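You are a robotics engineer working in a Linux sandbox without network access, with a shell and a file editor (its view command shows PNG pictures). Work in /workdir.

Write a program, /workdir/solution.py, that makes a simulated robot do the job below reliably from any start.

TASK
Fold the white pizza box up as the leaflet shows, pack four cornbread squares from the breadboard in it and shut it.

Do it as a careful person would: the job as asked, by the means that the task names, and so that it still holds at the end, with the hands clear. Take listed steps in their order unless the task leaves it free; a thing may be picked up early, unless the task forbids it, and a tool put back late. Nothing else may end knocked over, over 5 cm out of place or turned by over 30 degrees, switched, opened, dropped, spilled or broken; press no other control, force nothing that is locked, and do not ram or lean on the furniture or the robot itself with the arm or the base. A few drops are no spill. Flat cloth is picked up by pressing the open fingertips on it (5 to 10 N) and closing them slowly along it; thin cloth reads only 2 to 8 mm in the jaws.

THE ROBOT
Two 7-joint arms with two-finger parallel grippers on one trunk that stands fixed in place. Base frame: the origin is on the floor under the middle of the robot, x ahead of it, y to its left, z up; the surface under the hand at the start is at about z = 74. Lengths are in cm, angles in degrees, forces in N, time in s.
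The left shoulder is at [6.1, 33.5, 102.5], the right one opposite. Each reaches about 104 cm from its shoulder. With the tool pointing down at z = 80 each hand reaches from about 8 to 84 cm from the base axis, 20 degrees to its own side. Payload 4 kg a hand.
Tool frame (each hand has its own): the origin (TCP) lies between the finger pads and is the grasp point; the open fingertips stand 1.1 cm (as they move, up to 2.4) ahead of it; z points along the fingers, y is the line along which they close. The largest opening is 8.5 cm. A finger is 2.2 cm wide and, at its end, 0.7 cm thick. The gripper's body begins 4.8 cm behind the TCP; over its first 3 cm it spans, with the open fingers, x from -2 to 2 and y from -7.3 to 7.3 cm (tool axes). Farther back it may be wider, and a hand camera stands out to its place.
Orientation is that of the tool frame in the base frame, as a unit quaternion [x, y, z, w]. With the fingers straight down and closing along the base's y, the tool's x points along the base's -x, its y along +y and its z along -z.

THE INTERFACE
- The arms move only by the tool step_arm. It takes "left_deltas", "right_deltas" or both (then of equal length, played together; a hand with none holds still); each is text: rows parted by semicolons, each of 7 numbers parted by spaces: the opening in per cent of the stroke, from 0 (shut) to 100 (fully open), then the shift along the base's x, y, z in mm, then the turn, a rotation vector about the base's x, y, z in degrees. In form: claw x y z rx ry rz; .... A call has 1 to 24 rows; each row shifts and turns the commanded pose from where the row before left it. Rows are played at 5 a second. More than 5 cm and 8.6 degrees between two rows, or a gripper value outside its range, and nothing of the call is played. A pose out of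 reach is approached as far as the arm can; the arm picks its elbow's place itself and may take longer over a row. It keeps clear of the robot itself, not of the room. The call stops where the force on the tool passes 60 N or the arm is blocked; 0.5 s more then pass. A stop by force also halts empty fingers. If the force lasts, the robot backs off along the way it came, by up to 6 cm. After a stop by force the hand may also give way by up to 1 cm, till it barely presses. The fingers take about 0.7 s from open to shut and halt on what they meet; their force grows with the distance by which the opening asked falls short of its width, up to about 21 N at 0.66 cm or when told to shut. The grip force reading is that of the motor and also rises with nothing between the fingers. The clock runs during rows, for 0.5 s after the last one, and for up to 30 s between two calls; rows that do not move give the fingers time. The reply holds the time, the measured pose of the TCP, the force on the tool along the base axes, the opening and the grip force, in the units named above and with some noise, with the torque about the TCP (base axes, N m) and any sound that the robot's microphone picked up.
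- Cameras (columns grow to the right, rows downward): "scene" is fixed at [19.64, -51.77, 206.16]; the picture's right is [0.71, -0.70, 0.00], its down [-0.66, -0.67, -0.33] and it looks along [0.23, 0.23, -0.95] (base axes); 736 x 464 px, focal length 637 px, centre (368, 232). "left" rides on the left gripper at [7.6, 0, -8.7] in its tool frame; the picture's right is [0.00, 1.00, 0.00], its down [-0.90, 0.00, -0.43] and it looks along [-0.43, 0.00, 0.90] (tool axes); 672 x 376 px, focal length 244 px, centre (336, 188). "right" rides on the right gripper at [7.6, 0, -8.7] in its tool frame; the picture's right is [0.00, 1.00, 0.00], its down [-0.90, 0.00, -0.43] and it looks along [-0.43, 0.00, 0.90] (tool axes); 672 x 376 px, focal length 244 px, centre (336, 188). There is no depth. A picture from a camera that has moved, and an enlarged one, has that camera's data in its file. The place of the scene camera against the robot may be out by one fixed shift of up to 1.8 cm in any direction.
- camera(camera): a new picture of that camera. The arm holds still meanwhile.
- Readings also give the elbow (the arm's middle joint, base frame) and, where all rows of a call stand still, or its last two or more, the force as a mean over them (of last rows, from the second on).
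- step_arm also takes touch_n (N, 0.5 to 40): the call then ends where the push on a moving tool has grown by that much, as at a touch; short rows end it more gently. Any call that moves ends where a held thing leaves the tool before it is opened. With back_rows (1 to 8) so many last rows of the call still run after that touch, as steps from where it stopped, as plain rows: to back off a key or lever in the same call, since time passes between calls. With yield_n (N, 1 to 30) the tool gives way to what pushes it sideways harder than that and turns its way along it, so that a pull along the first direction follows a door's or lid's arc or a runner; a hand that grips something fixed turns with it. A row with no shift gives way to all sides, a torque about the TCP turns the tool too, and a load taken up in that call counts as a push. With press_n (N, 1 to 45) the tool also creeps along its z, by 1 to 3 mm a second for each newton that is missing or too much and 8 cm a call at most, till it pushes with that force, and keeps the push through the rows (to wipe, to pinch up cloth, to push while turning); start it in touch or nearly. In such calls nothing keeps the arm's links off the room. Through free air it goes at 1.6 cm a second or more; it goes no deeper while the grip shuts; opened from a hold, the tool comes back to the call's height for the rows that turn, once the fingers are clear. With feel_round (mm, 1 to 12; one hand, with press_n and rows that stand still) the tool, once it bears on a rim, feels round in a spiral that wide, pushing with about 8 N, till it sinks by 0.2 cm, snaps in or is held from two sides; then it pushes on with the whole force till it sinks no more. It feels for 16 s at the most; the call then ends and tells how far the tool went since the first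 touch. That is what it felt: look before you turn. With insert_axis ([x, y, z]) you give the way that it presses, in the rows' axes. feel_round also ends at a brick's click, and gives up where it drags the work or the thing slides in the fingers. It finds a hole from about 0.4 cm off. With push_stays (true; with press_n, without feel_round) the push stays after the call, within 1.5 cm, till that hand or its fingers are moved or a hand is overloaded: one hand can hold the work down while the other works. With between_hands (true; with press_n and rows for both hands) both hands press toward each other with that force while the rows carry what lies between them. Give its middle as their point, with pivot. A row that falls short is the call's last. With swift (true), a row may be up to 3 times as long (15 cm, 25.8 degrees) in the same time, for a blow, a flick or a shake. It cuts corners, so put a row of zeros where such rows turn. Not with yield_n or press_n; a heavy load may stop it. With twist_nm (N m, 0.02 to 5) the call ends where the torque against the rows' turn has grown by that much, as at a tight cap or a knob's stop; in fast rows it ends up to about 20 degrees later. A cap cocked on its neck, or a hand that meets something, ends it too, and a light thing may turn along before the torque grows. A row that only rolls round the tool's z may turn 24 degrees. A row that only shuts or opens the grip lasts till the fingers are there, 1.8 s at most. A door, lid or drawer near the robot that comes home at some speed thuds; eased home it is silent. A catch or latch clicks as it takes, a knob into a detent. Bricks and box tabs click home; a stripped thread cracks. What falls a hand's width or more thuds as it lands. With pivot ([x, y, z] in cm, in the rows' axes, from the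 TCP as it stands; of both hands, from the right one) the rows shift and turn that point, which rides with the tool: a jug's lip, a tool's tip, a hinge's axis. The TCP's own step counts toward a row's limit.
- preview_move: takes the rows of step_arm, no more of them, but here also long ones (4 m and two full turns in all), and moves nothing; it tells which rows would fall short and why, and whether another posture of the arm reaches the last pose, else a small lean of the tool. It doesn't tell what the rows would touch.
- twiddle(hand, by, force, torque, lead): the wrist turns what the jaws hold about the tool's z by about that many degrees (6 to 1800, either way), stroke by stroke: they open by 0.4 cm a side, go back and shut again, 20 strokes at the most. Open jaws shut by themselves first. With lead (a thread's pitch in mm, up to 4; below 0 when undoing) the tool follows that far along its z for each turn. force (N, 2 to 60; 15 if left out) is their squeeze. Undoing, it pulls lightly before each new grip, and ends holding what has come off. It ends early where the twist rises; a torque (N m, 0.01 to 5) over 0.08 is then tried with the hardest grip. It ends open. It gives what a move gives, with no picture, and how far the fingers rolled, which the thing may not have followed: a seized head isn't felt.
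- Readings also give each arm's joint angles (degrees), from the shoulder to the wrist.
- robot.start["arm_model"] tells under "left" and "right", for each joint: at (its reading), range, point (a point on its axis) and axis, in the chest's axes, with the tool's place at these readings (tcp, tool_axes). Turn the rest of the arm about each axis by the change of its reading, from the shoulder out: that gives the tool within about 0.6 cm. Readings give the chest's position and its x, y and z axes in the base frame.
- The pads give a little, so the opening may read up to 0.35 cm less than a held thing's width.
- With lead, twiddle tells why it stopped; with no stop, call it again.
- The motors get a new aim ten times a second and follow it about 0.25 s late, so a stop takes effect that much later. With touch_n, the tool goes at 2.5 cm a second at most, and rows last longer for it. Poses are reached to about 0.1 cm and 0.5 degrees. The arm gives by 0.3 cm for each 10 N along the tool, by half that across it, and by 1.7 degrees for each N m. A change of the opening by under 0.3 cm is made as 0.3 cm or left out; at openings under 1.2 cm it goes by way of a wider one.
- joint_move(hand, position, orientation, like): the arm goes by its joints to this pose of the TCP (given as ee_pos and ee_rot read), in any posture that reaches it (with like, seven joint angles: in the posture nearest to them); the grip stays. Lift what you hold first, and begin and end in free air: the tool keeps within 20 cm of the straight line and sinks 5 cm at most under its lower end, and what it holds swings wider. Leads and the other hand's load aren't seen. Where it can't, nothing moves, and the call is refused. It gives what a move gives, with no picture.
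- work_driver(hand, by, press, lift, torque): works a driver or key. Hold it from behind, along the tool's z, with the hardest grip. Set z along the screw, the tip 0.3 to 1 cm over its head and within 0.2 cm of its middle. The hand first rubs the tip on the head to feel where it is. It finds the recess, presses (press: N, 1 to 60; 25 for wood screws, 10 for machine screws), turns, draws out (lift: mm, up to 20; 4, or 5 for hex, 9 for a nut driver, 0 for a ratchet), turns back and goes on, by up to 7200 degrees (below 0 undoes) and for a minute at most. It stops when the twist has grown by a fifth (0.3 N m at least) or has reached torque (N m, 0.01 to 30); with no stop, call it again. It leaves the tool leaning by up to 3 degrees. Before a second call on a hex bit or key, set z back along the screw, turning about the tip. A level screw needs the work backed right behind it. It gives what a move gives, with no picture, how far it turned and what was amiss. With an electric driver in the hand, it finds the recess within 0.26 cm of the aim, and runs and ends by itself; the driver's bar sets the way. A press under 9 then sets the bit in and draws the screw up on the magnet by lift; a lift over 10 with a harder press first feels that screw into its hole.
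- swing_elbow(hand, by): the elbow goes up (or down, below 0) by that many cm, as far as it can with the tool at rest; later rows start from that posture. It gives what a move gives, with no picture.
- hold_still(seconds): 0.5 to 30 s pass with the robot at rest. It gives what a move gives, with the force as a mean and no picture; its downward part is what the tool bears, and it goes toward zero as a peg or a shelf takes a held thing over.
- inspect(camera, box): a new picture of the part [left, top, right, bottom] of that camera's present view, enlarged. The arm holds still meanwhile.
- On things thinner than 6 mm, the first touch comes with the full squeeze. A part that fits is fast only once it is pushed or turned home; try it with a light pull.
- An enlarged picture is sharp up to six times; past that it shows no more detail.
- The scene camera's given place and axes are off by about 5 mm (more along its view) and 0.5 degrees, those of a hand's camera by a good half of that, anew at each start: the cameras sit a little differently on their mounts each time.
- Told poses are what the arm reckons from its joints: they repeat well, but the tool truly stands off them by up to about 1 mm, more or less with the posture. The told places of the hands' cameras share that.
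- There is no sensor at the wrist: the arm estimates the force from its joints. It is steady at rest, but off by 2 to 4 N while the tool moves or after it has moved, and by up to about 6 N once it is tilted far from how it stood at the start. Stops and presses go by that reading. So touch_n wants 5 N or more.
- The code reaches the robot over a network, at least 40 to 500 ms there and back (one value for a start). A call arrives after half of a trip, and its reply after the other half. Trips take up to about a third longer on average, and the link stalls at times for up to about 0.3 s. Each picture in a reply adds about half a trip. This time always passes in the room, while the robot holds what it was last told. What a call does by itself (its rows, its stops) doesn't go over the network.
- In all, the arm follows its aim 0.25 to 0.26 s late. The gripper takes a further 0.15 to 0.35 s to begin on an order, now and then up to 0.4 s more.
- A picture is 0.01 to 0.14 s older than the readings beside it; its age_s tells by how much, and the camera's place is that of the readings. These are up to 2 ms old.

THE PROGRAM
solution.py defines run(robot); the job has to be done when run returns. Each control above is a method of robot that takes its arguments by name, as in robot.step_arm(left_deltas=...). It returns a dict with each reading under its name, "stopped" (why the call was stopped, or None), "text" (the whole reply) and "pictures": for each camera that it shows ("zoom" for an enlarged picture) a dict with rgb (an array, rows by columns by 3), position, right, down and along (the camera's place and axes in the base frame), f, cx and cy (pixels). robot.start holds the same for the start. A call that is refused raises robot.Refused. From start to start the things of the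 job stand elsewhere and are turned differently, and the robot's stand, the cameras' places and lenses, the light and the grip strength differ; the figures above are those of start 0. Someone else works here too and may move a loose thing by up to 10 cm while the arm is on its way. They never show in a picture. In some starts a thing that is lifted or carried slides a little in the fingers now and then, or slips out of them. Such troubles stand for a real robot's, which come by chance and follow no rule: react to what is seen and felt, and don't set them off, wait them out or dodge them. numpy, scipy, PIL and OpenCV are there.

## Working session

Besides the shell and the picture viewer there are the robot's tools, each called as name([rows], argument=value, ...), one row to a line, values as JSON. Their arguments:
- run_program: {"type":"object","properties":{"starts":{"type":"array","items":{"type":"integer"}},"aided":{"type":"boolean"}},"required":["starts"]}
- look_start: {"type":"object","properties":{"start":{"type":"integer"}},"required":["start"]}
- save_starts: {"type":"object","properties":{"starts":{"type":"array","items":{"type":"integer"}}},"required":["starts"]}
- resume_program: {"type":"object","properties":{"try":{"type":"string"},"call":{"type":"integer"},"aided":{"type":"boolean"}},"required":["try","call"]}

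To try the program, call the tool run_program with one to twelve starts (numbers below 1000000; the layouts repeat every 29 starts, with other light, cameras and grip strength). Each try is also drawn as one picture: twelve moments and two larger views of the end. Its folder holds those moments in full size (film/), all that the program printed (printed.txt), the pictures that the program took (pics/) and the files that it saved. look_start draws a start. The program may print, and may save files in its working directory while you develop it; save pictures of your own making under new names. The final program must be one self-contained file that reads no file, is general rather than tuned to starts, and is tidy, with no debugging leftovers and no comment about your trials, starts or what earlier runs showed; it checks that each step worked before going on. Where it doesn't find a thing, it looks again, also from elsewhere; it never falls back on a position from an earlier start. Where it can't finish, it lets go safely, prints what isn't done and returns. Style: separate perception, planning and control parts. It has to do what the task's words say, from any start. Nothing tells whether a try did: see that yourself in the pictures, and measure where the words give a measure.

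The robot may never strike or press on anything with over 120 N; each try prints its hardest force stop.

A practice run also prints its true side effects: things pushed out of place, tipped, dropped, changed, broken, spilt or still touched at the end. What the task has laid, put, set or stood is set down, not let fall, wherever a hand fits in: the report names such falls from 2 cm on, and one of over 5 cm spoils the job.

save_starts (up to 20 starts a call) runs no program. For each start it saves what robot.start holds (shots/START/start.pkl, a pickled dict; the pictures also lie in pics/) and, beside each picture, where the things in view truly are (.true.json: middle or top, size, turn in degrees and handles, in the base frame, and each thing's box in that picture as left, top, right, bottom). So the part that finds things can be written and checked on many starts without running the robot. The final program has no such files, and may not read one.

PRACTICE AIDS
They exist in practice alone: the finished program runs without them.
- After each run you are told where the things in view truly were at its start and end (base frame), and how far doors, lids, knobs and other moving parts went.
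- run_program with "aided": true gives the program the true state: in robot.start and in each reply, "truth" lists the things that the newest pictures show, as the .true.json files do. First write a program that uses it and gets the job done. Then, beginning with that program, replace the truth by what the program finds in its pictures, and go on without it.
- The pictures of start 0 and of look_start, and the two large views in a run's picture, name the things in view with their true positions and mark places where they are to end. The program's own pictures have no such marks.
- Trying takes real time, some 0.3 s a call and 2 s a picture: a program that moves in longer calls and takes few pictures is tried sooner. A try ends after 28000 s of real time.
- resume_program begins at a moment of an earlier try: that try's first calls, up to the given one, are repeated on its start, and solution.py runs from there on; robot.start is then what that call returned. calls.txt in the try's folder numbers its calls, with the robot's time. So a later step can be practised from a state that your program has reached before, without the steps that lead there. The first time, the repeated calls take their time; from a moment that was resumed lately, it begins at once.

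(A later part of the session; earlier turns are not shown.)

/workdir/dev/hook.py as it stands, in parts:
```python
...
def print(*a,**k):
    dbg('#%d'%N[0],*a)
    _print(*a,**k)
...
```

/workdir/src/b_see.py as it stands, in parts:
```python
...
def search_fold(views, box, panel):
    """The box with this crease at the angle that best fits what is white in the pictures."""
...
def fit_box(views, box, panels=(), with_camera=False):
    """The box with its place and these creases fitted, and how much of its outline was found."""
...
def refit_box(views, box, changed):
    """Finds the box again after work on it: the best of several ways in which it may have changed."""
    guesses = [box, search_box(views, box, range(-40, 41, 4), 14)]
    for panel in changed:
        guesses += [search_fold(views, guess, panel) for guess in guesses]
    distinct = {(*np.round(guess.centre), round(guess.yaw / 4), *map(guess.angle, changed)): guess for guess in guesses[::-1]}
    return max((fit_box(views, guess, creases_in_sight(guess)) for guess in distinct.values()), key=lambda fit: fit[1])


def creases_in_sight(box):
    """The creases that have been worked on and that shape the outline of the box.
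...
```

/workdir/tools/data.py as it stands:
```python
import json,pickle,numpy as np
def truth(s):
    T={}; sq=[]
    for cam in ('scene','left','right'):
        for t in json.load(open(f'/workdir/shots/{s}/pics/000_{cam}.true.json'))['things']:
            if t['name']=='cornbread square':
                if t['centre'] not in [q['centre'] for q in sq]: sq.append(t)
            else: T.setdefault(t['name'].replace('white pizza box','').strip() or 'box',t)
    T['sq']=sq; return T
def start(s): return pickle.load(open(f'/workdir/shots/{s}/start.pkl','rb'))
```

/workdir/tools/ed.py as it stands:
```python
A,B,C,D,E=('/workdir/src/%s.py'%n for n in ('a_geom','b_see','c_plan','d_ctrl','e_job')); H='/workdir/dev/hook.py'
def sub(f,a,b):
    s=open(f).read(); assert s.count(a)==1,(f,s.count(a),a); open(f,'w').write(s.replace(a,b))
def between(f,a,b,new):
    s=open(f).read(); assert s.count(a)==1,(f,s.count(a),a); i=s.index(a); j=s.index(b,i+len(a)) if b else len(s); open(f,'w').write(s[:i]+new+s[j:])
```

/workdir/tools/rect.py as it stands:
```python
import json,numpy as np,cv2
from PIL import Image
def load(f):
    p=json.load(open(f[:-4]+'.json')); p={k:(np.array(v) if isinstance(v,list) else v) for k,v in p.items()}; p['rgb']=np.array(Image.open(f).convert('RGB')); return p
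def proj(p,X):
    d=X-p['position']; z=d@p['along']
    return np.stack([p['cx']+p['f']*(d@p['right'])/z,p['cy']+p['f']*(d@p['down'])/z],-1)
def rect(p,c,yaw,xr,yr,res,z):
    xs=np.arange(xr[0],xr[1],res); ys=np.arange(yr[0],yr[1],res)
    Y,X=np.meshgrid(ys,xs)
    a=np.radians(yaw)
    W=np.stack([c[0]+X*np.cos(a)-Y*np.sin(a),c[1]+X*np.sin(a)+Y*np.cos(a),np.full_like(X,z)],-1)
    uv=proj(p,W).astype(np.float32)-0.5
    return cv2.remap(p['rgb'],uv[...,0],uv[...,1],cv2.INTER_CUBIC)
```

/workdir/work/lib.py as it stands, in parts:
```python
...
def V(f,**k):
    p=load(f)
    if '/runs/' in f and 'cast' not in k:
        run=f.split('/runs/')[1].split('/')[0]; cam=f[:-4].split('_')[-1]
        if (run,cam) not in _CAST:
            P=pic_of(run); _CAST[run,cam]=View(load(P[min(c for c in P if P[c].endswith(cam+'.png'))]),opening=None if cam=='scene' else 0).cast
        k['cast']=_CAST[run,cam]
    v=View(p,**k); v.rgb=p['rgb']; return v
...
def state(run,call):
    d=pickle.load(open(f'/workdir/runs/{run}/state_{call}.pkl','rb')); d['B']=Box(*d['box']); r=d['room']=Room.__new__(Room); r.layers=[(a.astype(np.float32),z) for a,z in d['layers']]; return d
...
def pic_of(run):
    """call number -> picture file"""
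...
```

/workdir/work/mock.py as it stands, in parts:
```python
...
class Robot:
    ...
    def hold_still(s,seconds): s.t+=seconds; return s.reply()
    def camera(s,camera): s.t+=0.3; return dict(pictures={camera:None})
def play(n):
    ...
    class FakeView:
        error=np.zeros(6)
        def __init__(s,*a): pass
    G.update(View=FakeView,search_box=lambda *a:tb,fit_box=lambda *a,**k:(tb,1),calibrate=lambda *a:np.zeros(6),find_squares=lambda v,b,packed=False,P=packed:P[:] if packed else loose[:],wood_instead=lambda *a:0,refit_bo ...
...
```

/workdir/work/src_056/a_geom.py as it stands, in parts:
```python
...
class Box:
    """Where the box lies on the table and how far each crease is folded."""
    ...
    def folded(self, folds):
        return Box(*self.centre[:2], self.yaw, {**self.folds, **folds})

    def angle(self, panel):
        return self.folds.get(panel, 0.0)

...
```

```bash
cd /workdir && cat > work/t33.py <<'E'
exec(open('/workdir/work/lib.py').read())
run='056_start56'; P=pic_of(run)
for c,cs in ((47,(44,46)),(62,(59,61))):
    d=state(run,c); vs=[V(P[k],error=d['errors']['right'],opening=0) for k in cs]
    for a in (0,10,20,30,45,60,87):
        b=Box(*d['box'][:3],{('side',1):a}); f,s=fit_box(vs,b,creases_in_sight(b)); print(c,a,'->',{k:round(v) for k,v in f.folds.items()},round(s,3))
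E
python3 work/t33.py; sed -n 100,135p runs/056_start56/log.txt | cut -c1-200 | sed 's/ J\[[^]]*\]//' | grep -v "press\|wood"; grep -A1 SEEN runs/056_start56/log.txt | head -30 | cut -c1-200
```

```text
47 0 -> {('side', 1): 0} 0.945
47 10 -> {('side', 1): 0} 0.945
47 20 -> {('side', 1): 1} 0.945
47 30 -> {('side', 1): 30} 0.856
47 45 -> {('side', 1): 31} 0.861
47 60 -> {('side', 1): 32, ('ear', 1, 1): 0, ('ear', 1, -1): -2} 0.862
47 87 -> {('side', 1): 87, ('ear', 1, 1): 0, ('ear', 1, -1): 0} 0.755
62 0 -> {('side', 1): 0} 0.943
62 10 -> {('side', 1): 0} 0.943
62 20 -> {('side', 1): 1} 0.943
62 30 -> {('side', 1): 30} 0.849
62 45 -> {('side', 1): 31} 0.849
62 60 -> {('side', 1): 32, ('ear', 1, 1): -1, ('ear', 1, -1): -3} 0.851
62 87 -> {('side', 1): 88, ('ear', 1, 1): 0, ('ear', 1, -1): 1} 0.76
#75 t=173 fold/push_over L e(1.4,-0.1,2.7) F(7,1,22) w0.00/18 R e(0,0,0) F(0,1,-1) w0.00/23 | (66.9 -25.6 182) 
#76 t=178 fold/push_over L e(1.4,-0.1,2.7) F(7,1,21) w0.00/18 R e(0.1,0,0.1) F(-1,-1,0) w0.00/22 | (66.9 -25.6 182) 
#77 t=184 fold/push_over L e(1.4,-0.1,2.7) F(6,1,22) w0.00/18 R e(0.1,0,0.1) F(0,-1,0) w0.00/23 | (66.9 -25.6 182) 
#78 t=189 fold/push_over L e(1.4,0,2.7) F(6,1,21) w0.00/18 R e(0.1,0.1,0) F(1,1,-1) w0.00/23 | (66.8 -25.6 182) 
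#79 t=191 fold/lift_off L e(0,0,0) F(0,0,0) w0.00/23 R e(0.1,0,0) F(1,1,-1) w0.00/22 | (66.8 -25.6 182) 
#80 t=193 fold/lift_off L e(0,0,0) F(0,2,1) w0.00/22 R e(0.1,0.1,0) F(1,1,-1) w0.00/22 | (66.8 -25.6 182) 
#81 t=198 rest/travel R e(0.1,0,0) F(1,1,-1) w0.00/23 | (66.8 -25.6 182) 
#82 t=202 view_from/travel  | (66.8 -25.6 182) 
#83 pic right look_at_box/view_from
#84 t=204 view_from/travel  | (66.8 -25.6 182) 
#85 pic right look_at_box/view_from
#86 t=207 rest/travel  | (66.8 -25.6 182) 
   share 0.89
#86 SEEN t=207 (66.8 -25.6 182) rbe=-2 rfe=-3 rs=0
     TRUE (66.8 -25.6 182) 
   FOLD (('side', 1), 150, [9.0, 0.0], [-2.0, -2.0], 46)
#87 t=215 fold/travel R e(0,0,0) F(0,0,0) w0.00/22 | (66.8 -25.6 182) 
#88 t=220 hold_down/travel L e(0,0,0) F(0,2,1) w0.00/22 R e(0,0,0) F(0,0,-1) w0.00/22 | (66.8 -25.6 182) 
#89 pic scene hold_down/confirm
#90 pic left hold_down/confirm
#97 pic scene hold_down/confirm
#98 t=229 lift_edge/find_edge L e(1.3,-0.1,2.8) F(5,2,25) w0.00/18 R e(0,0,0) F(1,0,1) w0.00/23 | (66.8 -25.6 182) 
#99 t=230 lift_edge/find_edge L e(1.3,-0.1,2.8) F(5,2,25) w0.00/18 R e(0,0,0.5) F(-2,0,10) w0.00/22 | (66.8 -25.6 182) 
#100 t=233 lift_edge/find_edge L e(1.3,-0.1,2.8) F(5,1,24) w0.00/18 R e(-1,0,0.5) F(-19,-2,15) w0.00/22 | (66.8 -25.6 182) 
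#101 t=234 lift_edge/find_edge L e(1.3,-0.1,2.8) F(6,1,24) w0.00/18 R e(-1.3,0,0.4) F(-23,-2,17) w0.00/23 | (66.8 -25.6 182) 
#102 t=240 fold/lift_edge L e(1.4,0,2.9) F(5,3,25) w0.00/18 R e(-0.6,-0.1,0.2) F(-13,-2,8) w0.00/22 | (67.4 -25.6 183) rs=53
#103 t=242 fold/lift_edge L e(1.4,0,2.9) F(5,3,25) w0.00/18 R e(0.1,0,0) F(2,2,-1) w0.00/22 | (67.4 -25.6 183) rs=25
#17 SEEN t=42 (66.7 -25.8 181) 
     TRUE (66.6 -25.8 181) 
--
#47 SEEN t=114 (67.0 -25.7 182) rbe=-2 rfe=-3 rs=45
     TRUE (67.0 -25.7 182) 
--
#62 SEEN t=148 (67.0 -25.7 182) rbe=-2 rfe=-3 rs=31
     TRUE (67.0 -25.7 182) 
--
#86 SEEN t=207 (66.8 -25.6 182) rbe=-2 rfe=-3 rs=0
     TRUE (66.8 -25.6 182) 
--
#116 SEEN t=281 (67.3 -25.5 183) rbe=-1 rfe=1 rs=28
     TRUE (67.3 -25.5 183) rs=25
--
#140 SEEN t=338 (67.2 -25.5 183) rbe=-11 rfe=-12 rs=88
     TRUE (67.1 -25.5 183) rbe=-12 rs=86
--
#155 SEEN t=370 (47.9 -19.9 180) rbe=-12 rfe=-12 rs=88
     TRUE (47.9 -20.0 180) rbe=-12 rs=86
--
#185 SEEN t=442 (48.0 -19.9 180) lbe=-6 lfe=-7 ls=87 rbe=-12 rfe=-12 rs=88
     TRUE (47.9 -20.0 180) lbe=-7 rbe=-12 rs=86
--
#199 SEEN t=470 (46.0 -19.0 180) lbe=-6 lfe=-7 ls=87 rbe=-12 rfe=-12 rs=88
     TRUE (45.9 -19.0 180) lbe=-7 rbe=-12 rfe=-12
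--
#235 SEEN t=552 (45.9 -18.8 180) lbe=83 lfe=-7 ls=87 rbe=83 rfe=-13 rs=88
     TRUE (45.9 -18.9 180) lbe=83 rbe=83 rfe=-12
--
```

```bash
cd /workdir && cat > work/t34.py <<'E'
exec(open('/workdir/work/lib.py').read())
import re
NAMES={'rs':('side',1),'ls':('side',-1),'rlw':('wing',1),'llw':('wing',-1),'lf':'flap','fw':'front','iw':'inner','bw':'back'}
for run in sorted(glob.glob('/workdir/runs/05[056]_start*/'))[int(sys.argv[1])::2]:
    run=run.split('/')[-2]; P=pic_of(run); L=open(f'/workdir/runs/{run}/log.txt').read(); out=[]; prev={}
    for m in re.finditer(r'#(\d+) SEEN t=\d+ \([^)]*\)(.*)\n +TRUE (.*)',L):
        c=int(m[1]); est={k:float(v) for k,v in re.findall(r'(\w+)=(-?\d+)',m[2])}; tr={k:float(v) for k,v in re.findall(r'(\w+)=(-?\d+)',m[3])}
        ch=[k for k in NAMES if k in est and abs(est[k]-prev.get(k,0))>12 and k!='iw']; prev=est
        if not ch: continue
        d=state(run,c); cs=[k for k in sorted(P) if k<c and P[k].endswith('right.png')][-2:]
        vs=[V(P[k],error=d['errors']['right'],opening=0) for k in cs]
        for k in ch:
            b=d['B']; s1=fit_box(vs,b,creases_in_sight(b))[1]; b0=b.folded({NAMES[k]:0}); f,s0=fit_box(vs,b0,creases_in_sight(b0))
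            if s0>s1-0.04 and abs(f.angle(NAMES[k])-est[k])>8: out.append('%d %s est%d true%s %.2f | flat->%d %.2f;'%(c,k,est[k],tr.get(k),s1,f.angle(NAMES[k]),s0))
    print(run,*out,flush=True)
E
(python3 work/t34.py 0 > work/o0.txt 2>&1 &  python3 work/t34.py 1 > work/o1.txt 2>&1; wait); cat work/o0.txt work/o1.txt | grep ";\|rror"
```

```text
050_start29 336 lf est44 true51.0 0.93 | flat->10 0.90;
055_start33 277 rlw est28 true26.0 0.98 | flat->5 0.96;
056_start56 47 rs est45 trueNone 0.86 | flat->0 0.93; 62 rs est31 trueNone 0.85 | flat->0 0.92; 116 rs est28 true25.0 0.94 | flat->10 0.92;
```

```bash
cd /workdir && python3 - <<'E'
import sys; sys.path.insert(0,'tools')
from ed import *
sub(B,'''        guesses += [search_fold(views, guess, panel) for guess in guesses]
''','''        guesses += [other for guess in guesses for other in (search_fold(views, guess, panel), guess.folded({panel: 0}))]
''')
sub('/workdir/work/mock.py',"        error=np.zeros(6)\n","        error=np.zeros(6); cast=None\n")
sub('/workdir/work/mock.py',"return dict(pictures={camera:None})","return dict(pictures={camera:None},text='')")
E
(timeout 550 python3 -u work/mock.py 0 2 8 21 > work/o0.txt 2>&1 & timeout 550 python3 -u work/mock.py 27 3 14 > work/o1.txt 2>&1; wait); cut -c1-400 work/o0.txt work/o1.txt; grep -n "camera" runs/056_start56/calls.txt | head -3
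```

```text
0 t=975 s(48,-29,180) s(50,-29,180) w(38,-15,195) l(47,-19,180)
2 t=909 s(48,-25,180) w(39,-15,190) l(40,-10,200)
8 t=886 s(48,-15,180) l(38,-6,210) | roll -0.3 find_box/rest/travel | roll -0.3 shut | roll -0.1 shut/travel | roll -0.3 shut/tuck_flap | room -0.3 raise_lid | room -1.2 shut
21 t=904 s(48,-20,180) w(45,-20,185) l(46,-16,185)
27 t=903 s(49,-19,180) w(48,-18,185) l(53,-14,185)
3 t=903 s(48,-20,180) l(37,-8,205)
14 t=883 s(48,-20,180) l(47,-17,180)
4:4 9.3 s camera
6:6 14.1 s camera
8:8 19.0 s camera
```

```bash
cd /workdir && ./mkdev && cp -r src work/src_057 && python3 -c "import ast;ast.parse(open('solution.py').read())"
```

```text
(no output)
```

run_program(starts=[50,56,36,58,59,60,61,62,63,64,66,67], aided=true)

```text
start 50: the program ran to its end; ended at 1074 s after 488 calls; force stops 0; side effects: none; picture: runs/057_start50/film.png
truly, at the start (base frame, cm): white pizza box middle [60.5, -21.9, 74.2], turned 114.0 degrees; cornbread square middle [68.3, 10.5, 76.5], turned 167.0 degrees; white pizza box inside top [60.4, -22.0, 74.3], turned 114.0 degrees; cornbread square middle [66.8, 1.5, 76.5], turned 173.0 degrees; cornbread square middle [76.2, 9.2, 76.5], turned 172.0 degrees; cornbread square middle [74.7, 0.1, 76.5], turned 169.0 degrees; napkin middle [60.7, 27.2, 75.8], its own corners [[64.8, 29.4, 74.1], [70.3, 23.4, 74.1], [62.2, 18.4, 74.1], [49.6, 36.0, 74.1]], 29% lying open; white pizza box back wall middle [49.9, -26.6, 74.2], turned to -0.1 degrees (shut 90.0, open 0.0); white pizza box right back ear middle [45.5, -16.4, 74.2], turned to -0.0 degrees (shut 90.0, open 0.0); white pizza box lid middle [39.7, -31.1, 74.1], turned to 0.1 degrees (shut 90.0, open 0.0); breadboard middle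 [71.5, 5.3, 74.5], turned 170.0 degrees; white pizza box right lid wing middle [35.4, -21.9, 74.1], turned to 0.0 degrees (shut 90.0, open 0.0); white pizza box left back ear middle [54.4, -36.7, 74.2], turned to -0.0 degrees (shut 90.0, open 0.0); white pizza box right side middle [56.1, -11.7, 74.2], turned to -0.0 degrees (shut 90.0, open 0.0); white pizza box left lid wing middle [43.5, -40.4, 74.1], turned to 0.0 degrees (shut 90.0, open 0.0); white pizza box left side middle [65.0, -32.1, 74.2], turned to -0.0 degrees (shut 90.0, open 0.0)
truly, at the end (base frame, cm): white pizza box middle [48.5, -15.1, 74.1], turned -180.0 degrees; cornbread square middle [51.9, -18.6, 75.8], turned 90.0 degrees; white pizza box inside top [48.5, -15.3, 74.3], turned -180.0 degrees; cornbread square middle [45.0, -18.5, 75.8], turned 90.0 degrees; cornbread square middle [51.8, -12.0, 75.8], turned -180.0 degrees; cornbread square middle [45.1, -11.9, 75.8], turned -180.0 degrees; napkin middle [60.7, 27.2, 75.8], its own corners [[64.8, 29.4, 74.1], [70.3, 23.4, 74.1], [62.2, 18.4, 74.1], [49.6, 36.0, 74.1]], 29% lying open; white pizza box right back ear middle [42.6, -24.0, 76.6], turned to 89.4 degrees (shut 90.0, open 0.0); white pizza box back wall middle [48.5, -24.4, 76.6], turned to 87.5 degrees (shut 90.0, open 0.0); white pizza box wall top middle [48.5, -6.2, 79.1], turned to 86.7 degrees (shut 90.0, open 0.0); white pizza box front wall middle [48.5, -5.9, 76.6], turned to 89.4 degrees (shut 90.0, open 0.0); white pizza box inner wall middle [48.5, -6.6, 76.7], turned to 92.5 degrees (shut 90.0, open 0.0); white pizza box lid flap middle [48.5, -7.1, 76.8], turned to 86.4 degrees (shut 90.0, open 0.0); white pizza box left back ear middle [54.4, -23.9, 76.6],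 turned to 89.5 degrees (shut 90.0, open 0.0); white pizza box lid middle [48.5, -15.8, 78.9], turned to 93.3 degrees (shut 90.0, open 0.0); white pizza box right lid wing middle [40.4, -15.5, 77.0], turned to 93.8 degrees (shut 90.0, open 0.0)
truly, parts that move: white pizza box back wall turns from 90 (shut) to 0 (open) degrees: -0.1 at the start, -0.5 to 90.5 on the way, 87.5 at the end; white pizza box right back ear turns from 90 (shut) to 0 (open) degrees: -0 at the start, -26.2 to 142.1 on the way, 89.4 at the end; white pizza box lid turns from 90 (shut) to 0 (open) degrees: 0.1 at the start, -0.2 to 93.3 on the way, 93.3 at the end; white pizza box right lid wing turns from 90 (shut) to 0 (open) degrees: 0 at the start, 0 to 160.1 on the way, 93.8 at the end; white pizza box left back ear turns from 90 (shut) to 0 (open) degrees: -0 at the start, -14.9 to 142 on the way, 89.5 at the end; white pizza box right side turns from 90 (shut) to 0 (open) degrees: -0 at the start, -0 to 145.6 on the way, 89.4 at the end; white pizza box left lid wing turns from 90 (shut) to 0 (open) degrees: 0 at the start, 0 to 159.5 on the way, 93.4 at the end; white pizza box left side turns from 90 (shut) to 0 (open) degrees: -0 at the start, -0 to 141.7 on the way, 89.4 at the end
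END t=1074 calls=488 real=1484

start 56: the program ran to its end; ended at 1096 s after 490 calls; force stops 0; side effects: none; picture: runs/057_start56/film.png
truly, at the start (base frame, cm): white pizza box middle [66.6, -25.8, 74.2], turned -179.0 degrees; cornbread square middle [66.2, 2.7, 76.5], turned -77.0 degrees; white pizza box inside top [66.6, -26.0, 74.3], turned -179.0 degrees; cornbread square middle [72.9, 12.9, 76.5], turned -75.0 degrees; cornbread square middle [75.1, 5.2, 76.5], turned -71.0 degrees; cornbread square middle [64.1, 10.4, 76.5], turned -72.0 degrees; white pizza box right side middle [55.5, -26.0, 74.2], turned to -0.0 degrees (shut 90.0, open 0.0); white pizza box right back ear middle [55.7, -37.5, 74.2], turned to -0.0 degrees (shut 90.0, open 0.0); white pizza box back wall middle [66.8, -37.5, 74.2], turned to -0.1 degrees (shut 90.0, open 0.0); white pizza box right front ear middle [55.4, -14.2, 74.2], turned to -0.0 degrees (shut 90.0, open 0.0); white pizza box right lid wing middle [56.8, -49.0, 74.1], turned to 0.0 degrees (shut 90.0, open 0.0); white pizza box front wall middle [66.5, -14.2, 74.2], turned to -0.0 degrees (shut 90.0, open 0.0); white pizza box lid middle [66.9, -48.6, 74.1], turned to 0.1 degrees (shut 90.0, open 0.0); white pizza box wall top middle [66.4, -11.4, 74.2], turned to -0.0 degrees (shut 90.0, open 0.0); white pizza box left side middle [77.7, -25.7, 74.2], turned to -0.0 degrees (shut 90.0, open 0.0); white pizza box left back ear middle [77.9, -37.3, 74.2], turned to -0.0 degrees (shut 90.0, open 0.0)
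truly, at the end (base frame, cm): white pizza box middle [46.0, -19.4, 74.1], turned -179.0 degrees; cornbread square middle [49.5, -22.9, 75.8], turned -180.0 degrees; white pizza box inside top [46.0, -19.5, 74.3], turned -179.0 degrees; cornbread square middle [42.7, -22.9, 75.8], turned -179.0 degrees; cornbread square middle [49.5, -16.3, 75.8], turned -180.0 degrees; cornbread square middle [42.6, -16.3, 75.8], turned -179.0 degrees; white pizza box right back ear middle [40.1, -28.3, 76.6], turned to 89.5 degrees (shut 90.0, open 0.0); white pizza box back wall middle [46.1, -28.6, 76.6], turned to 87.5 degrees (shut 90.0, open 0.0); white pizza box left back ear middle [52.0, -28.1, 76.6], turned to 89.5 degrees (shut 90.0, open 0.0); white pizza box lid middle [46.0, -20.1, 78.9], turned to 93.2 degrees (shut 90.0, open 0.0); napkin middle [65.7, 27.2, 75.8], its own corners [[69.8, 29.4, 74.1], [75.3, 23.4, 74.1], [67.2, 18.4, 74.1], [54.6, 36.0, 74.1]], 29% lying open; white pizza box right lid wing middle [37.9, -19.8, 77.0], turned to 93.8 degrees (shut 90.0, open 0.0); white pizza box right side middle [37.3, -19.4, 76.6], turned to 89.3 degrees (shut 90.0, open 0.0); white pizza box wall top middle [45.9, -10.5, 79.1], turned to 84.7 degrees (shut 90.0, open 0.0); white pizza box front wall middle [45.9, -10.2, 76.6], turned to 89.4 degrees (shut 90.0, open 0.0); white pizza box inner wall middle [45.9, -10.9, 76.7], turned to 94.4 degrees (shut 90.0, open 0.0)
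truly, parts that move: white pizza box right side turns from 90 (shut) to 0 (open) degrees: -0 at the start, -0 to 144 on the way, 89.3 at the end; white pizza box right back ear turns from 90 (shut) to 0 (open) degrees: -0 at the start, -21.9 to 142.3 on the way, 89.5 at the end; white pizza box back wall turns from 90 (shut) to 0 (open) degrees: -0.1 at the start, -0.4 to 90.5 on the way, 87.5 at the end; white pizza box right front ear turns from 90 (shut) to 0 (open) degrees: -0 at the start, -21.9 to 141.2 on the way, 89.6 at the end; white pizza box right lid wing turns from 90 (shut) to 0 (open) degrees: 0 at the start, 0 to 160.1 on the way, 93.8 at the end; white pizza box front wall turns from 90 (shut) to 0 (open) degrees: -0 at the start, -0 to 90.6 on the way, 89.4 at the end; white pizza box lid turns from 90 (shut) to 0 (open) degrees: 0.1 at the start, -0.3 to 93.2 on the way, 93.2 at the end; white pizza box wall top turns from 90 (shut) to 0 (open) degrees: -0 at the start, -0 to 86.3 on the way, 84.7 at the end
Trying again, because the square is no longer where it was.
END t=1096 calls=490 real=1521

start 36: the program ran to its end; ended at 1109 s after 465 calls; force stops 0; side effects: none; picture: runs/057_start36/film.png
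truly, at the start (base frame, cm): white pizza box middle [63.8, -25.8, 74.2], turned 51.0 degrees; cornbread square middle [73.2, 12.7, 76.5], turned -98.0 degrees; white pizza box inside top [63.6, -25.7, 74.3], turned 51.0 degrees; cornbread square middle [72.2, 4.8, 76.5], turned -94.0 degrees; cornbread square middle [64.0, 13.8, 76.5], turned -95.0 degrees; cornbread square middle [63.1, 5.9, 76.5], turned -100.0 degrees; white pizza box left side middle [56.8, -34.5, 74.2], turned to -0.0 degrees (shut 90.0, open 0.0); white pizza box left back ear middle [47.8, -27.2, 74.2], turned to -0.0 degrees (shut 90.0, open 0.0); white pizza box back wall middle [54.7, -18.5, 74.2], turned to -0.1 degrees (shut 90.0, open 0.0); white pizza box left front ear middle [66.0, -41.8, 74.2], turned to -0.0 degrees (shut 90.0, open 0.0); white pizza box front wall middle [72.8, -33.1, 74.2], turned to -0.0 degrees (shut 90.0, open 0.0); white pizza box left lid wing middle [39.5, -19.3, 74.1], turned to 0.0 degrees (shut 90.0, open 0.0); white pizza box wall top middle [75.0, -34.9, 74.2], turned to -0.0 degrees (shut 90.0, open 0.0); white pizza box lid middle [46.1, -11.6, 74.1], turned to 0.1 degrees (shut 90.0, open 0.0); white pizza box right side middle [70.7, -17.2, 74.2], turned to -0.0 degrees (shut 90.0, open 0.0); napkin middle [65.7, 32.2, 75.8], its own corners [[69.8, 34.4, 74.1], [75.3, 28.4, 74.1], [67.2, 23.4, 74.1], [54.6, 41.0, 74.1]], 29% lying open
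truly, at the end (base frame, cm): white pizza box middle [48.1, -19.9, 74.1], turned 180.0 degrees; cornbread square middle [51.6, -23.2, 75.8], turned 179.0 degrees; white pizza box inside top [48.1, -20.1, 74.3], turned 180.0 degrees; cornbread square middle [44.9, -23.3, 75.8], turned 179.0 degrees; cornbread square middle [51.8, -16.7, 75.8], turned 179.0 degrees; cornbread square middle [44.9, -16.5, 75.8], turned 180.0 degrees; white pizza box right back ear middle [42.2, -28.7, 76.6], turned to 89.5 degrees (shut 90.0, open 0.0); white pizza box back wall middle [48.1, -29.2, 76.6], turned to 87.5 degrees (shut 90.0, open 0.0); white pizza box left back ear middle [54.0, -28.7, 76.6], turned to 89.5 degrees (shut 90.0, open 0.0); white pizza box lid middle [48.1, -20.6, 78.9], turned to 93.3 degrees (shut 90.0, open 0.0); white pizza box right lid wing middle [40.1, -20.3, 77.0], turned to 94.1 degrees (shut 90.0, open 0.0); white pizza box right side middle [39.5, -19.9, 76.6], turned to 89.4 degrees (shut 90.0, open 0.0); napkin middle [65.7, 32.2, 75.8], its own corners [[69.8, 34.4, 74.1], [75.3, 28.4, 74.1], [67.2, 23.4, 74.1], [54.6, 41.0, 74.1]], 29% lying open; white pizza box wall top middle [48.2, -11.0, 79.1], turned to 84.4 degrees (shut 90.0, open 0.0); white pizza box front wall middle [48.2, -10.7, 76.6], turned to 89.4 degrees (shut 90.0, open 0.0); breadboard middle [68.1, 9.3, 74.5], turned -97.0 degrees
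truly, parts that move: white pizza box left side turns from 90 (shut) to 0 (open) degrees: -0 at the start, -0 to 145.1 on the way, 89.4 at the end; white pizza box left back ear turns from 90 (shut) to 0 (open) degrees: -0 at the start, -24.7 to 141.7 on the way, 89.5 at the end; white pizza box back wall turns from 90 (shut) to 0 (open) degrees: -0.1 at the start, -0.9 to 90.5 on the way, 87.5 at the end; white pizza box left front ear turns from 90 (shut) to 0 (open) degrees: -0 at the start, -24.8 to 142.6 on the way, 89.6 at the end; white pizza box front wall turns from 90 (shut) to 0 (open) degrees: -0 at the start, -0 to 90.6 on the way, 89.4 at the end; white pizza box left lid wing turns from 90 (shut) to 0 (open) degrees: 0 at the start, 0 to 160.2 on the way, 94 at the end; white pizza box wall top turns from 90 (shut) to 0 (open) degrees: -0 at the start, -0 to 86 on the way, 84.4 at the end; white pizza box lid turns from 90 (shut) to 0 (open) degrees: 0.1 at the start, -0.3 to 93.3 on the way, 93.3 at the end
END t=1108 calls=465 real=1547

start 58: the program ran to its end; ended at 1099 s after 489 calls; force stops 0; side effects: none; picture: runs/057_start58/film.png
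truly, at the start (base frame, cm): white pizza box middle [63.2, -27.6, 74.2], turned 161.0 degrees; cornbread square middle [50.7, 4.8, 76.5], turned 98.0 degrees; white pizza box inside top [63.1, -27.7, 74.3], turned 161.0 degrees; cornbread square middle [60.5, -2.5, 76.5], turned 97.0 degrees; cornbread square middle [51.3, -3.2, 76.5], turned 94.0 degrees; cornbread square middle [59.9, 5.5, 76.5], turned 92.0 degrees; white pizza box right side middle [52.6, -24.0, 74.2], turned to -0.0 degrees (shut 90.0, open 0.0); napkin middle [55.7, 22.2, 75.8], its own corners [[59.8, 24.4, 74.1], [65.3, 18.4, 74.1], [57.2, 13.4, 74.1], [44.6, 31.0, 74.1]], 29% lying open; white pizza box right back ear middle [49.0, -35.0, 74.2], turned to -0.0 degrees (shut 90.0, open 0.0); breadboard middle [55.6, 1.2, 74.5], turned 95.0 degrees; white pizza box right front ear middle [56.4, -12.9, 74.2], turned to -0.0 degrees (shut 90.0, open 0.0); white pizza box back wall middle [59.5, -38.6, 74.2], turned to -0.1 degrees (shut 90.0, open 0.0); white pizza box front wall middle [66.9, -16.5, 74.2], turned to -0.0 degrees (shut 90.0, open 0.0); white pizza box right lid wing middle [46.2, -46.2, 74.1], turned to 0.0 degrees (shut 90.0, open 0.0); white pizza box wall top middle [67.7, -13.9, 74.2], turned to -0.0 degrees (shut 90.0, open 0.0); white pizza box inner wall middle [68.6, -11.3, 74.2], turned to 0.0 degrees (shut 90.0, open 0.0)
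truly, at the end (base frame, cm): white pizza box middle [47.2, -19.2, 74.1], turned -179.0 degrees; cornbread square middle [50.5, -22.5, 75.8], turned 1.0 degrees; white pizza box inside top [47.2, -19.4, 74.3], turned -179.0 degrees; cornbread square middle [43.6, -22.7, 75.8], turned 1.0 degrees; cornbread square middle [50.4, -16.2, 75.8], turned 1.0 degrees; cornbread square middle [43.7, -16.2, 75.8], turned 1.0 degrees; napkin middle [55.7, 22.2, 75.8], its own corners [[59.8, 24.4, 74.1], [65.3, 18.4, 74.1], [57.2, 13.4, 74.1], [44.6, 31.0, 74.1]], 29% lying open; white pizza box right back ear middle [41.4, -28.1, 76.6], turned to 89.6 degrees (shut 90.0, open 0.0); white pizza box back wall middle [47.4, -28.5, 76.6], turned to 87.5 degrees (shut 90.0, open 0.0); white pizza box left back ear middle [53.3, -27.9, 76.6], turned to 89.5 degrees (shut 90.0, open 0.0); breadboard middle [55.6, 1.2, 74.5], turned 95.0 degrees; white pizza box lid middle [47.2, -19.9, 78.9], turned to 93.5 degrees (shut 90.0, open 0.0); white pizza box right lid wing middle [39.1, -19.7, 77.0], turned to 92.8 degrees (shut 90.0, open 0.0); white pizza box right side middle [38.5, -19.3, 76.6], turned to 89.4 degrees (shut 90.0, open 0.0); white pizza box wall top middle [47.0, -10.3, 79.1], turned to 84.0 degrees (shut 90.0, open 0.0); white pizza box front wall middle [47.0, -10.0, 76.6], turned to 89.4 degrees (shut 90.0, open 0.0)
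truly, parts that move: white pizza box right side turns from 90 (shut) to 0 (open) degrees: -0 at the start, -0 to 143.6 on the way, 89.4 at the end; white pizza box right back ear turns from 90 (shut) to 0 (open) degrees: -0 at the start, -20.6 to 142.2 on the way, 89.6 at the end; white pizza box right front ear turns from 90 (shut) to 0 (open) degrees: -0 at the start, -20.6 to 141.7 on the way, 89.6 at the end; white pizza box back wall turns from 90 (shut) to 0 (open) degrees: -0.1 at the start, -0.7 to 90.5 on the way, 87.5 at the end; white pizza box front wall turns from 90 (shut) to 0 (open) degrees: -0 at the start, -0 to 90.6 on the way, 89.4 at the end; white pizza box right lid wing turns from 90 (shut) to 0 (open) degrees: 0 at the start, 0 to 158.3 on the way, 92.8 at the end; white pizza box wall top turns from 90 (shut) to 0 (open) degrees: -0 at the start, -0 to 85.7 on the way, 84 at the end; white pizza box inner wall turns from 90 (shut) to 0 (open) degrees: 0 at the start, 0 to 122.5 on the way, 95.1 at the end
END t=1099 calls=489 real=1536

start 59: the program ran to its end; ended at 1240 s after 478 calls; force stops 0; side effects: none; picture: runs/057_start59/film.png
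truly, at the start (base frame, cm): white pizza box middle [60.8, -18.2, 74.1], turned 166.0 degrees; cornbread square middle [68.2, 7.7, 76.5], turned 90.0 degrees; white pizza box inside top [60.7, -18.4, 74.3], turned 166.0 degrees; cornbread square middle [59.3, 15.9, 76.5], turned 91.0 degrees; cornbread square middle [59.0, 7.9, 76.5], turned 87.0 degrees; cornbread square middle [68.4, 15.7, 76.5], turned 85.0 degrees; napkin middle [60.7, 32.2, 75.8], its own corners [[64.8, 34.4, 74.1], [70.3, 28.4, 74.1], [62.2, 23.4, 74.1], [49.6, 41.0, 74.1]], 29% lying open; white pizza box right back ear middle [47.2, -26.8, 74.1], turned to 0.0 degrees (shut 90.0, open 0.0); white pizza box right side middle [50.0, -15.5, 74.1], turned to 0.0 degrees (shut 90.0, open 0.0); breadboard middle [63.7, 11.8, 74.5], turned 88.0 degrees; white pizza box back wall middle [57.9, -29.5, 74.1], turned to -0.0 degrees (shut 90.0, open 0.0); white pizza box right lid wing middle [45.4, -38.1, 74.1], turned to 0.0 degrees (shut 90.0, open 0.0); white pizza box lid middle [55.2, -40.3, 74.1], turned to 0.0 degrees (shut 90.0, open 0.0); white pizza box right front ear middle [52.9, -4.2, 74.1], turned to -0.0 degrees (shut 90.0, open 0.0); white pizza box left back ear middle [68.7, -32.2, 74.1], turned to 0.0 degrees (shut 90.0, open 0.0); white pizza box front wall middle [63.6, -7.0, 74.1], turned to -0.0 degrees (shut 90.0, open 0.0)
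truly, at the end (base frame, cm): white pizza box middle [50.2, -9.3, 74.1], turned -165.0 degrees; cornbread square middle [54.4, -11.8, 75.8], turned 15.0 degrees; white pizza box inside top [50.3, -9.5, 74.3], turned -165.0 degrees; cornbread square middle [47.7, -13.6, 75.8], turned 15.0 degrees; cornbread square middle [52.6, -5.3, 75.8], turned 15.0 degrees; cornbread square middle [46.1, -7.3, 75.8], turned 15.0 degrees; white pizza box wall top middle [47.9, -0.8, 79.1], turned to 86.0 degrees (shut 90.0, open 0.0); white pizza box front wall middle [47.8, -0.4, 76.6], turned to 89.4 degrees (shut 90.0, open 0.0); white pizza box inner wall middle [48.0, -1.1, 76.7], turned to 93.2 degrees (shut 90.0, open 0.0); white pizza box lid flap middle [48.1, -1.6, 76.9], turned to 86.8 degrees (shut 90.0, open 0.0); napkin middle [60.7, 32.2, 75.8], its own corners [[64.8, 34.4, 74.1], [70.3, 28.4, 74.1], [62.2, 23.4, 74.1], [49.6, 41.0, 74.1]], 29% lying open; breadboard middle [63.7, 11.8, 74.5], turned 88.0 degrees; green t-shirt middle [62.2, -70.9, 77.0], its own corners (two of the hem, then the upper outer ends) [[63.3, -74.1, 74.9], [64.0, -71.5, 74.1], [70.8, -65.1, 74.1], [52.2, -73.6, 74.2]], the middle of its top edge [60.5, -66.5, 74.2], 21% lying open; white pizza box right back ear middle [46.8, -19.4, 76.6], turned to 89.4 degrees (shut 90.0, open 0.0); white pizza box lid middle [50.4, -10.0, 79.0], turned to 92.9 degrees (shut 90.0, open 0.0); white pizza box right lid wing middle [42.5, -11.8, 77.1], turned to 93.8 degrees (shut 90.0, open 0.0)
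truly, parts that move: white pizza box right back ear turns from 90 (shut) to 0 (open) degrees: 0 at the start, -22.5 to 142.7 on the way, 89.4 at the end; white pizza box right side turns from 90 (shut) to 0 (open) degrees: 0 at the start, 0 to 144.2 on the way, 89.4 at the end; white pizza box back wall turns from 90 (shut) to 0 (open) degrees: -0 at the start, -0.4 to 90.5 on the way, 87.5 at the end; white pizza box right lid wing turns from 90 (shut) to 0 (open) degrees: 0 at the start, 0 to 159.1 on the way, 93.8 at the end; white pizza box lid turns from 90 (shut) to 0 (open) degrees: 0 at the start, -0.2 to 92.9 on the way, 92.9 at the end; white pizza box right front ear turns from 90 (shut) to 0 (open) degrees: -0 at the start, -22.5 to 140.6 on the way, 89.6 at the end; white pizza box left back ear turns from 90 (shut) to 0 (open) degrees: 0 at the start, -17.8 to 142.4 on the way, 89.5 at the end; white pizza box front wall turns from 90 (shut) to 0 (open) degrees: -0 at the start, -0 to 90.6 on the way, 89.4 at the end
END t=1240 calls=478 real=1662

start 60: the program ran to its end; ended at 1105 s after 489 calls; force stops 0; side effects: none; picture: runs/057_start60/film.png
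truly, at the start (base frame, cm): white pizza box middle [59.9, -22.7, 74.2], turned -166.0 degrees; cornbread square middle [53.6, 2.6, 76.5], turned -60.0 degrees; white pizza box inside top [59.9, -22.8, 74.3], turned -166.0 degrees; cornbread square middle [49.3, 9.3, 76.5], turned -55.0 degrees; cornbread square middle [57.0, 14.3, 76.5], turned -58.0 degrees; cornbread square middle [61.3, 7.6, 76.5], turned -54.0 degrees; breadboard middle [55.3, 8.5, 74.5], turned -57.0 degrees; napkin middle [55.7, 32.2, 75.8], its own corners [[59.8, 34.4, 74.1], [65.3, 28.4, 74.1], [57.2, 23.4, 74.1], [44.6, 41.0, 74.1]], 29% lying open; white pizza box inner wall middle [55.8, -6.0, 74.2], turned to 0.0 degrees (shut 90.0, open 0.0); white pizza box right side middle [49.1, -25.3, 74.2], turned to -0.0 degrees (shut 90.0, open 0.0); white pizza box wall top middle [56.4, -8.7, 74.2], turned to -0.0 degrees (shut 90.0, open 0.0); white pizza box right back ear middle [51.9, -36.6, 74.2], turned to -0.0 degrees (shut 90.0, open 0.0); white pizza box front wall middle [57.1, -11.4, 74.2], turned to -0.0 degrees (shut 90.0, open 0.0); white pizza box right front ear middle [46.3, -13.9, 74.2], turned to -0.0 degrees (shut 90.0, open 0.0); white pizza box left front ear middle [67.9, -8.6, 74.2], turned to -0.0 degrees (shut 90.0, open 0.0); white pizza box back wall middle [62.7, -33.9, 74.2], turned to -0.1 degrees (shut 90.0, open 0.0)
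truly, at the end (base frame, cm): white pizza box middle [40.6, -10.0, 74.1], turned -160.0 degrees; cornbread square middle [45.0, -12.0, 75.8], turned -160.0 degrees; white pizza box inside top [40.7, -10.1, 74.3], turned -160.0 degrees; cornbread square middle [38.5, -14.4, 75.8], turned -160.0 degrees; cornbread square middle [42.8, -5.9, 75.8], turned -161.0 degrees; cornbread square middle [36.4, -8.4, 75.8], turned -160.0 degrees; white pizza box wall top middle [37.6, -1.7, 79.1], turned to 84.6 degrees (shut 90.0, open 0.0); napkin middle [55.7, 32.2, 75.8], its own corners [[59.8, 34.4, 74.1], [65.3, 28.4, 74.1], [57.2, 23.4, 74.1], [44.6, 41.0, 74.1]], 29% lying open; white pizza box front wall middle [37.5, -1.4, 76.6], turned to 89.4 degrees (shut 90.0, open 0.0); white pizza box inner wall middle [37.7, -2.0, 76.7], turned to 94.6 degrees (shut 90.0, open 0.0); white pizza box lid flap middle [37.9, -2.5, 76.9], turned to 86.7 degrees (shut 90.0, open 0.0); breadboard middle [55.3, 8.5, 74.5], turned -57.0 degrees; white pizza box right front ear middle [32.2, -3.7, 76.6], turned to 89.6 degrees (shut 90.0, open 0.0); green t-shirt middle [57.2, -70.9, 77.0], its own corners (two of the hem, then the upper outer ends) [[58.3, -74.1, 74.9], [59.0, -71.5, 74.1], [65.8, -65.1, 74.1], [47.2, -73.6, 74.2]], the middle of its top edge [55.5, -66.5, 74.2], 21% lying open; white pizza box right back ear middle [38.1, -20.3, 76.6], turned to 89.4 degrees (shut 90.0, open 0.0); white pizza box left side middle [48.8, -7.0, 76.6], turned to 89.3 degrees (shut 90.0, open 0.0)
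truly, parts that move: white pizza box inner wall turns from 90 (shut) to 0 (open) degrees: 0 at the start, 0 to 121.9 on the way, 94.6 at the end; white pizza box right side turns from 90 (shut) to 0 (open) degrees: -0 at the start, -0 to 143.3 on the way, 89.3 at the end; white pizza box wall top turns from 90 (shut) to 0 (open) degrees: -0 at the start, -0 to 86.3 on the way, 84.6 at the end; white pizza box right back ear turns from 90 (shut) to 0 (open) degrees: -0 at the start, -19.9 to 142.7 on the way, 89.4 at the end; white pizza box front wall turns from 90 (shut) to 0 (open) degrees: -0 at the start, -0 to 90.6 on the way, 89.4 at the end; white pizza box right front ear turns from 90 (shut) to 0 (open) degrees: -0 at the start, -19.9 to 141.9 on the way, 89.6 at the end; white pizza box left front ear turns from 90 (shut) to 0 (open) degrees: -0 at the start, -18.1 to 141.5 on the way, 89.6 at the end; white pizza box back wall turns from 90 (shut) to 0 (open) degrees: -0.1 at the start, -0.6 to 90.5 on the way, 87.5 at the end
END t=1105 calls=489 real=1640

start 61: the program ran to its end; ended at 1120 s after 504 calls; force stops 0; side effects: none; picture: runs/057_start61/film.png
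truly, at the start (base frame, cm): white pizza box middle [61.1, -10.9, 74.2], turned 79.0 degrees; cornbread square middle [78.0, 23.6, 76.5], turned -100.0 degrees; white pizza box inside top [61.0, -10.8, 74.3], turned 79.0 degrees; cornbread square middle [76.2, 15.8, 76.5], turned -105.0 degrees; cornbread square middle [85.2, 13.8, 76.5], turned -99.0 degrees; cornbread square middle [87.0, 21.7, 76.5], turned -103.0 degrees; white pizza box back wall middle [49.7, -8.6, 74.2], turned to -0.1 degrees (shut 90.0, open 0.0); white pizza box lid middle [38.9, -6.4, 74.1], turned to 0.1 degrees (shut 90.0, open 0.0); white pizza box left back ear middle [47.6, -19.5, 74.2], turned to -0.0 degrees (shut 90.0, open 0.0); white pizza box left lid wing middle [36.5, -16.2, 74.1], turned to 0.0 degrees (shut 90.0, open 0.0); napkin middle [65.7, 37.2, 75.8], its own corners [[69.8, 39.4, 74.1], [75.3, 33.4, 74.1], [67.2, 28.4, 74.1], [54.6, 46.0, 74.1]], 29% lying open; white pizza box right back ear middle [52.0, 2.3, 74.2], turned to -0.0 degrees (shut 90.0, open 0.0); white pizza box right lid wing middle [40.5, 3.6, 74.1], turned to 0.0 degrees (shut 90.0, open 0.0); white pizza box lid flap middle [28.4, -4.2, 74.2], turned to 0.0 degrees (shut 90.0, open 0.0); white pizza box left side middle [58.9, -21.8, 74.2], turned to -0.0 degrees (shut 90.0, open 0.0); white pizza box right side middle [63.3, 0.0, 74.2], turned to -0.0 degrees (shut 90.0, open 0.0)
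truly, at the end (base frame, cm): white pizza box middle [46.3, -22.3, 74.1], turned -180.0 degrees; cornbread square middle [49.8, -25.5, 75.8], turned -179.0 degrees; white pizza box inside top [46.3, -22.5, 74.3], turned -180.0 degrees; cornbread square middle [43.0, -25.5, 75.8], turned -180.0 degrees; cornbread square middle [49.6, -19.2, 75.8], turned -180.0 degrees; cornbread square middle [42.7, -19.2, 75.8], turned -180.0 degrees; white pizza box right back ear middle [40.5, -31.2, 76.6], turned to 89.4 degrees (shut 90.0, open 0.0); white pizza box back wall middle [46.4, -31.6, 76.6], turned to 87.5 degrees (shut 90.0, open 0.0); white pizza box left back ear middle [52.3, -31.1, 76.6], turned to 89.5 degrees (shut 90.0, open 0.0); white pizza box lid middle [46.3, -23.0, 79.0], turned to 92.8 degrees (shut 90.0, open 0.0); white pizza box right lid wing middle [38.3, -22.8, 77.1], turned to 93.4 degrees (shut 90.0, open 0.0); white pizza box right side middle [37.7, -22.4, 76.6], turned to 89.3 degrees (shut 90.0, open 0.0); napkin middle [65.7, 37.2, 75.8], its own corners [[69.8, 39.4, 74.1], [75.3, 33.4, 74.1], [67.2, 28.4, 74.1], [54.6, 46.0, 74.1]], 29% lying open; white pizza box left side middle [55.0, -22.3, 76.6], turned to 89.3 degrees (shut 90.0, open 0.0); green t-shirt middle [67.2, -65.9, 77.0], its own corners (two of the hem, then the upper outer ends) [[68.3, -69.1, 74.9], [69.0, -66.5, 74.1], [75.8, -60.1, 74.1], [57.2, -68.6, 74.2]], the middle of its top edge [65.5, -61.5, 74.2], 21% lying open; white pizza box wall top middle [46.3, -13.5, 79.1], turned to 84.6 degrees (shut 90.0, open 0.0)
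truly, parts that move: white pizza box back wall turns from 90 (shut) to 0 (open) degrees: -0.1 at the start, -0.6 to 90.5 on the way, 87.5 at the end; white pizza box lid turns from 90 (shut) to 0 (open) degrees: 0.1 at the start, -0.2 to 92.8 on the way, 92.8 at the end; white pizza box left back ear turns from 90 (shut) to 0 (open) degrees: -0 at the start, -23.2 to 141.9 on the way, 89.5 at the end; white pizza box left lid wing turns from 90 (shut) to 0 (open) degrees: 0 at the start, 0 to 159.1 on the way, 93.2 at the end; white pizza box right back ear turns from 90 (shut) to 0 (open) degrees: -0 at the start, -23.7 to 142.8 on the way, 89.4 at the end; white pizza box right lid wing turns from 90 (shut) to 0 (open) degrees: 0 at the start, 0 to 159.4 on the way, 93.4 at the end; white pizza box lid flap turns from 90 (shut) to 0 (open) degrees: 0 at the start, 0 to 111.5 on the way, 86.8 at the end; white pizza box left side turns from 90 (shut) to 0 (open) degrees: -0 at the start, -0 to 144.5 on the way, 89.3 at the end
END t=1120 calls=504 real=1661

start 62: the program ran to its end; ended at 1088 s after 489 calls; force stops 0; side effects: none; picture: runs/057_start62/film.png
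truly, at the start (base frame, cm): white pizza box middle [52.9, -38.7, 74.2], turned 95.0 degrees; cornbread square middle [69.1, 1.4, 76.5], turned 92.0 degrees; white pizza box inside top [52.8, -38.7, 74.3], turned 95.0 degrees; cornbread square middle [59.9, 0.6, 76.5], turned 98.0 degrees; cornbread square middle [69.8, -6.5, 76.5], turned 97.0 degrees; cornbread square middle [60.6, -7.3, 76.5], turned 94.0 degrees; white pizza box right side middle [52.0, -27.6, 74.2], turned to -0.0 degrees (shut 90.0, open 0.0); white pizza box back wall middle [41.3, -39.6, 74.2], turned to -0.1 degrees (shut 90.0, open 0.0); white pizza box right back ear middle [40.5, -28.6, 74.2], turned to -0.0 degrees (shut 90.0, open 0.0); white pizza box left side middle [53.8, -49.8, 74.2], turned to -0.0 degrees (shut 90.0, open 0.0); white pizza box front wall middle [64.5, -37.8, 74.2], turned to -0.0 degrees (shut 90.0, open 0.0); white pizza box left back ear middle [42.3, -50.7, 74.2], turned to -0.0 degrees (shut 90.0, open 0.0); white pizza box right front ear middle [63.7, -26.7, 74.2], turned to -0.0 degrees (shut 90.0, open 0.0); white pizza box wall top middle [67.3, -37.5, 74.2], turned to -0.0 degrees (shut 90.0, open 0.0); white pizza box lid middle [30.3, -40.5, 74.1], turned to 0.1 degrees (shut 90.0, open 0.0); napkin middle [55.7, 22.2, 75.8], its own corners [[59.8, 24.4, 74.1], [65.3, 18.4, 74.1], [57.2, 13.4, 74.1], [44.6, 31.0, 74.1]], 29% lying open
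truly, at the end (base frame, cm): white pizza box middle [45.4, -18.5, 74.1], turned -175.0 degrees; cornbread square middle [49.0, -21.7, 75.8], turned 5.0 degrees; white pizza box inside top [45.4, -18.7, 74.3], turned -175.0 degrees; cornbread square middle [42.0, -22.3, 75.8], turned 5.0 degrees; cornbread square middle [48.4, -15.3, 75.8], turned 5.0 degrees; cornbread square middle [41.6, -15.9, 75.8], turned 6.0 degrees; napkin middle [55.7, 22.2, 75.8], its own corners [[59.8, 24.4, 74.1], [65.3, 18.4, 74.1], [57.2, 13.4, 74.1], [44.6, 31.0, 74.1]], 29% lying open; white pizza box right back ear middle [40.3, -27.8, 76.6], turned to 89.4 degrees (shut 90.0, open 0.0); white pizza box back wall middle [46.2, -27.7, 76.6], turned to 87.5 degrees (shut 90.0, open 0.0); white pizza box left back ear middle [52.1, -26.8, 76.6], turned to 89.5 degrees (shut 90.0, open 0.0); white pizza box lid middle [45.4, -19.2, 78.9], turned to 93.4 degrees (shut 90.0, open 0.0); white pizza box right lid wing middle [37.3, -19.6, 77.0], turned to 92.6 degrees (shut 90.0, open 0.0); white pizza box wall top middle [44.6, -9.7, 79.1], turned to 84.7 degrees (shut 90.0, open 0.0); white pizza box right side middle [36.7, -19.3, 76.6], turned to 89.4 degrees (shut 90.0, open 0.0); white pizza box front wall middle [44.6, -9.3, 76.6], turned to 89.4 degrees (shut 90.0, open 0.0); white pizza box inner wall middle [44.6, -10.0, 76.7], turned to 94.4 degrees (shut 90.0, open 0.0)
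truly, parts that move: white pizza box right side turns from 90 (shut) to 0 (open) degrees: -0 at the start, -0 to 146.4 on the way, 89.4 at the end; white pizza box back wall turns from 90 (shut) to 0 (open) degrees: -0.1 at the start, -0.3 to 90.5 on the way, 87.5 at the end; white pizza box right back ear turns from 90 (shut) to 0 (open) degrees: -0 at the start, -27.9 to 142.7 on the way, 89.4 at the end; white pizza box left side turns from 90 (shut) to 0 (open) degrees: -0 at the start, -0 to 143.4 on the way, 89.4 at the end; white pizza box front wall turns from 90 (shut) to 0 (open) degrees: -0 at the start, -0.1 to 90.6 on the way, 89.4 at the end; white pizza box left back ear turns from 90 (shut) to 0 (open) degrees: -0 at the start, -20 to 142.5 on the way, 89.5 at the end; white pizza box right front ear turns from 90 (shut) to 0 (open) degrees: -0 at the start, -27.9 to 142.1 on the way, 89.6 at the end; white pizza box wall top turns from 90 (shut) to 0 (open) degrees: -0 at the start, -0 to 86.3 on the way, 84.7 at the end
END t=1088 calls=489 real=1520

start 63: the program ran to its end; ended at 1137 s after 508 calls; force stops 0; side effects: none; picture: runs/057_start63/film.png
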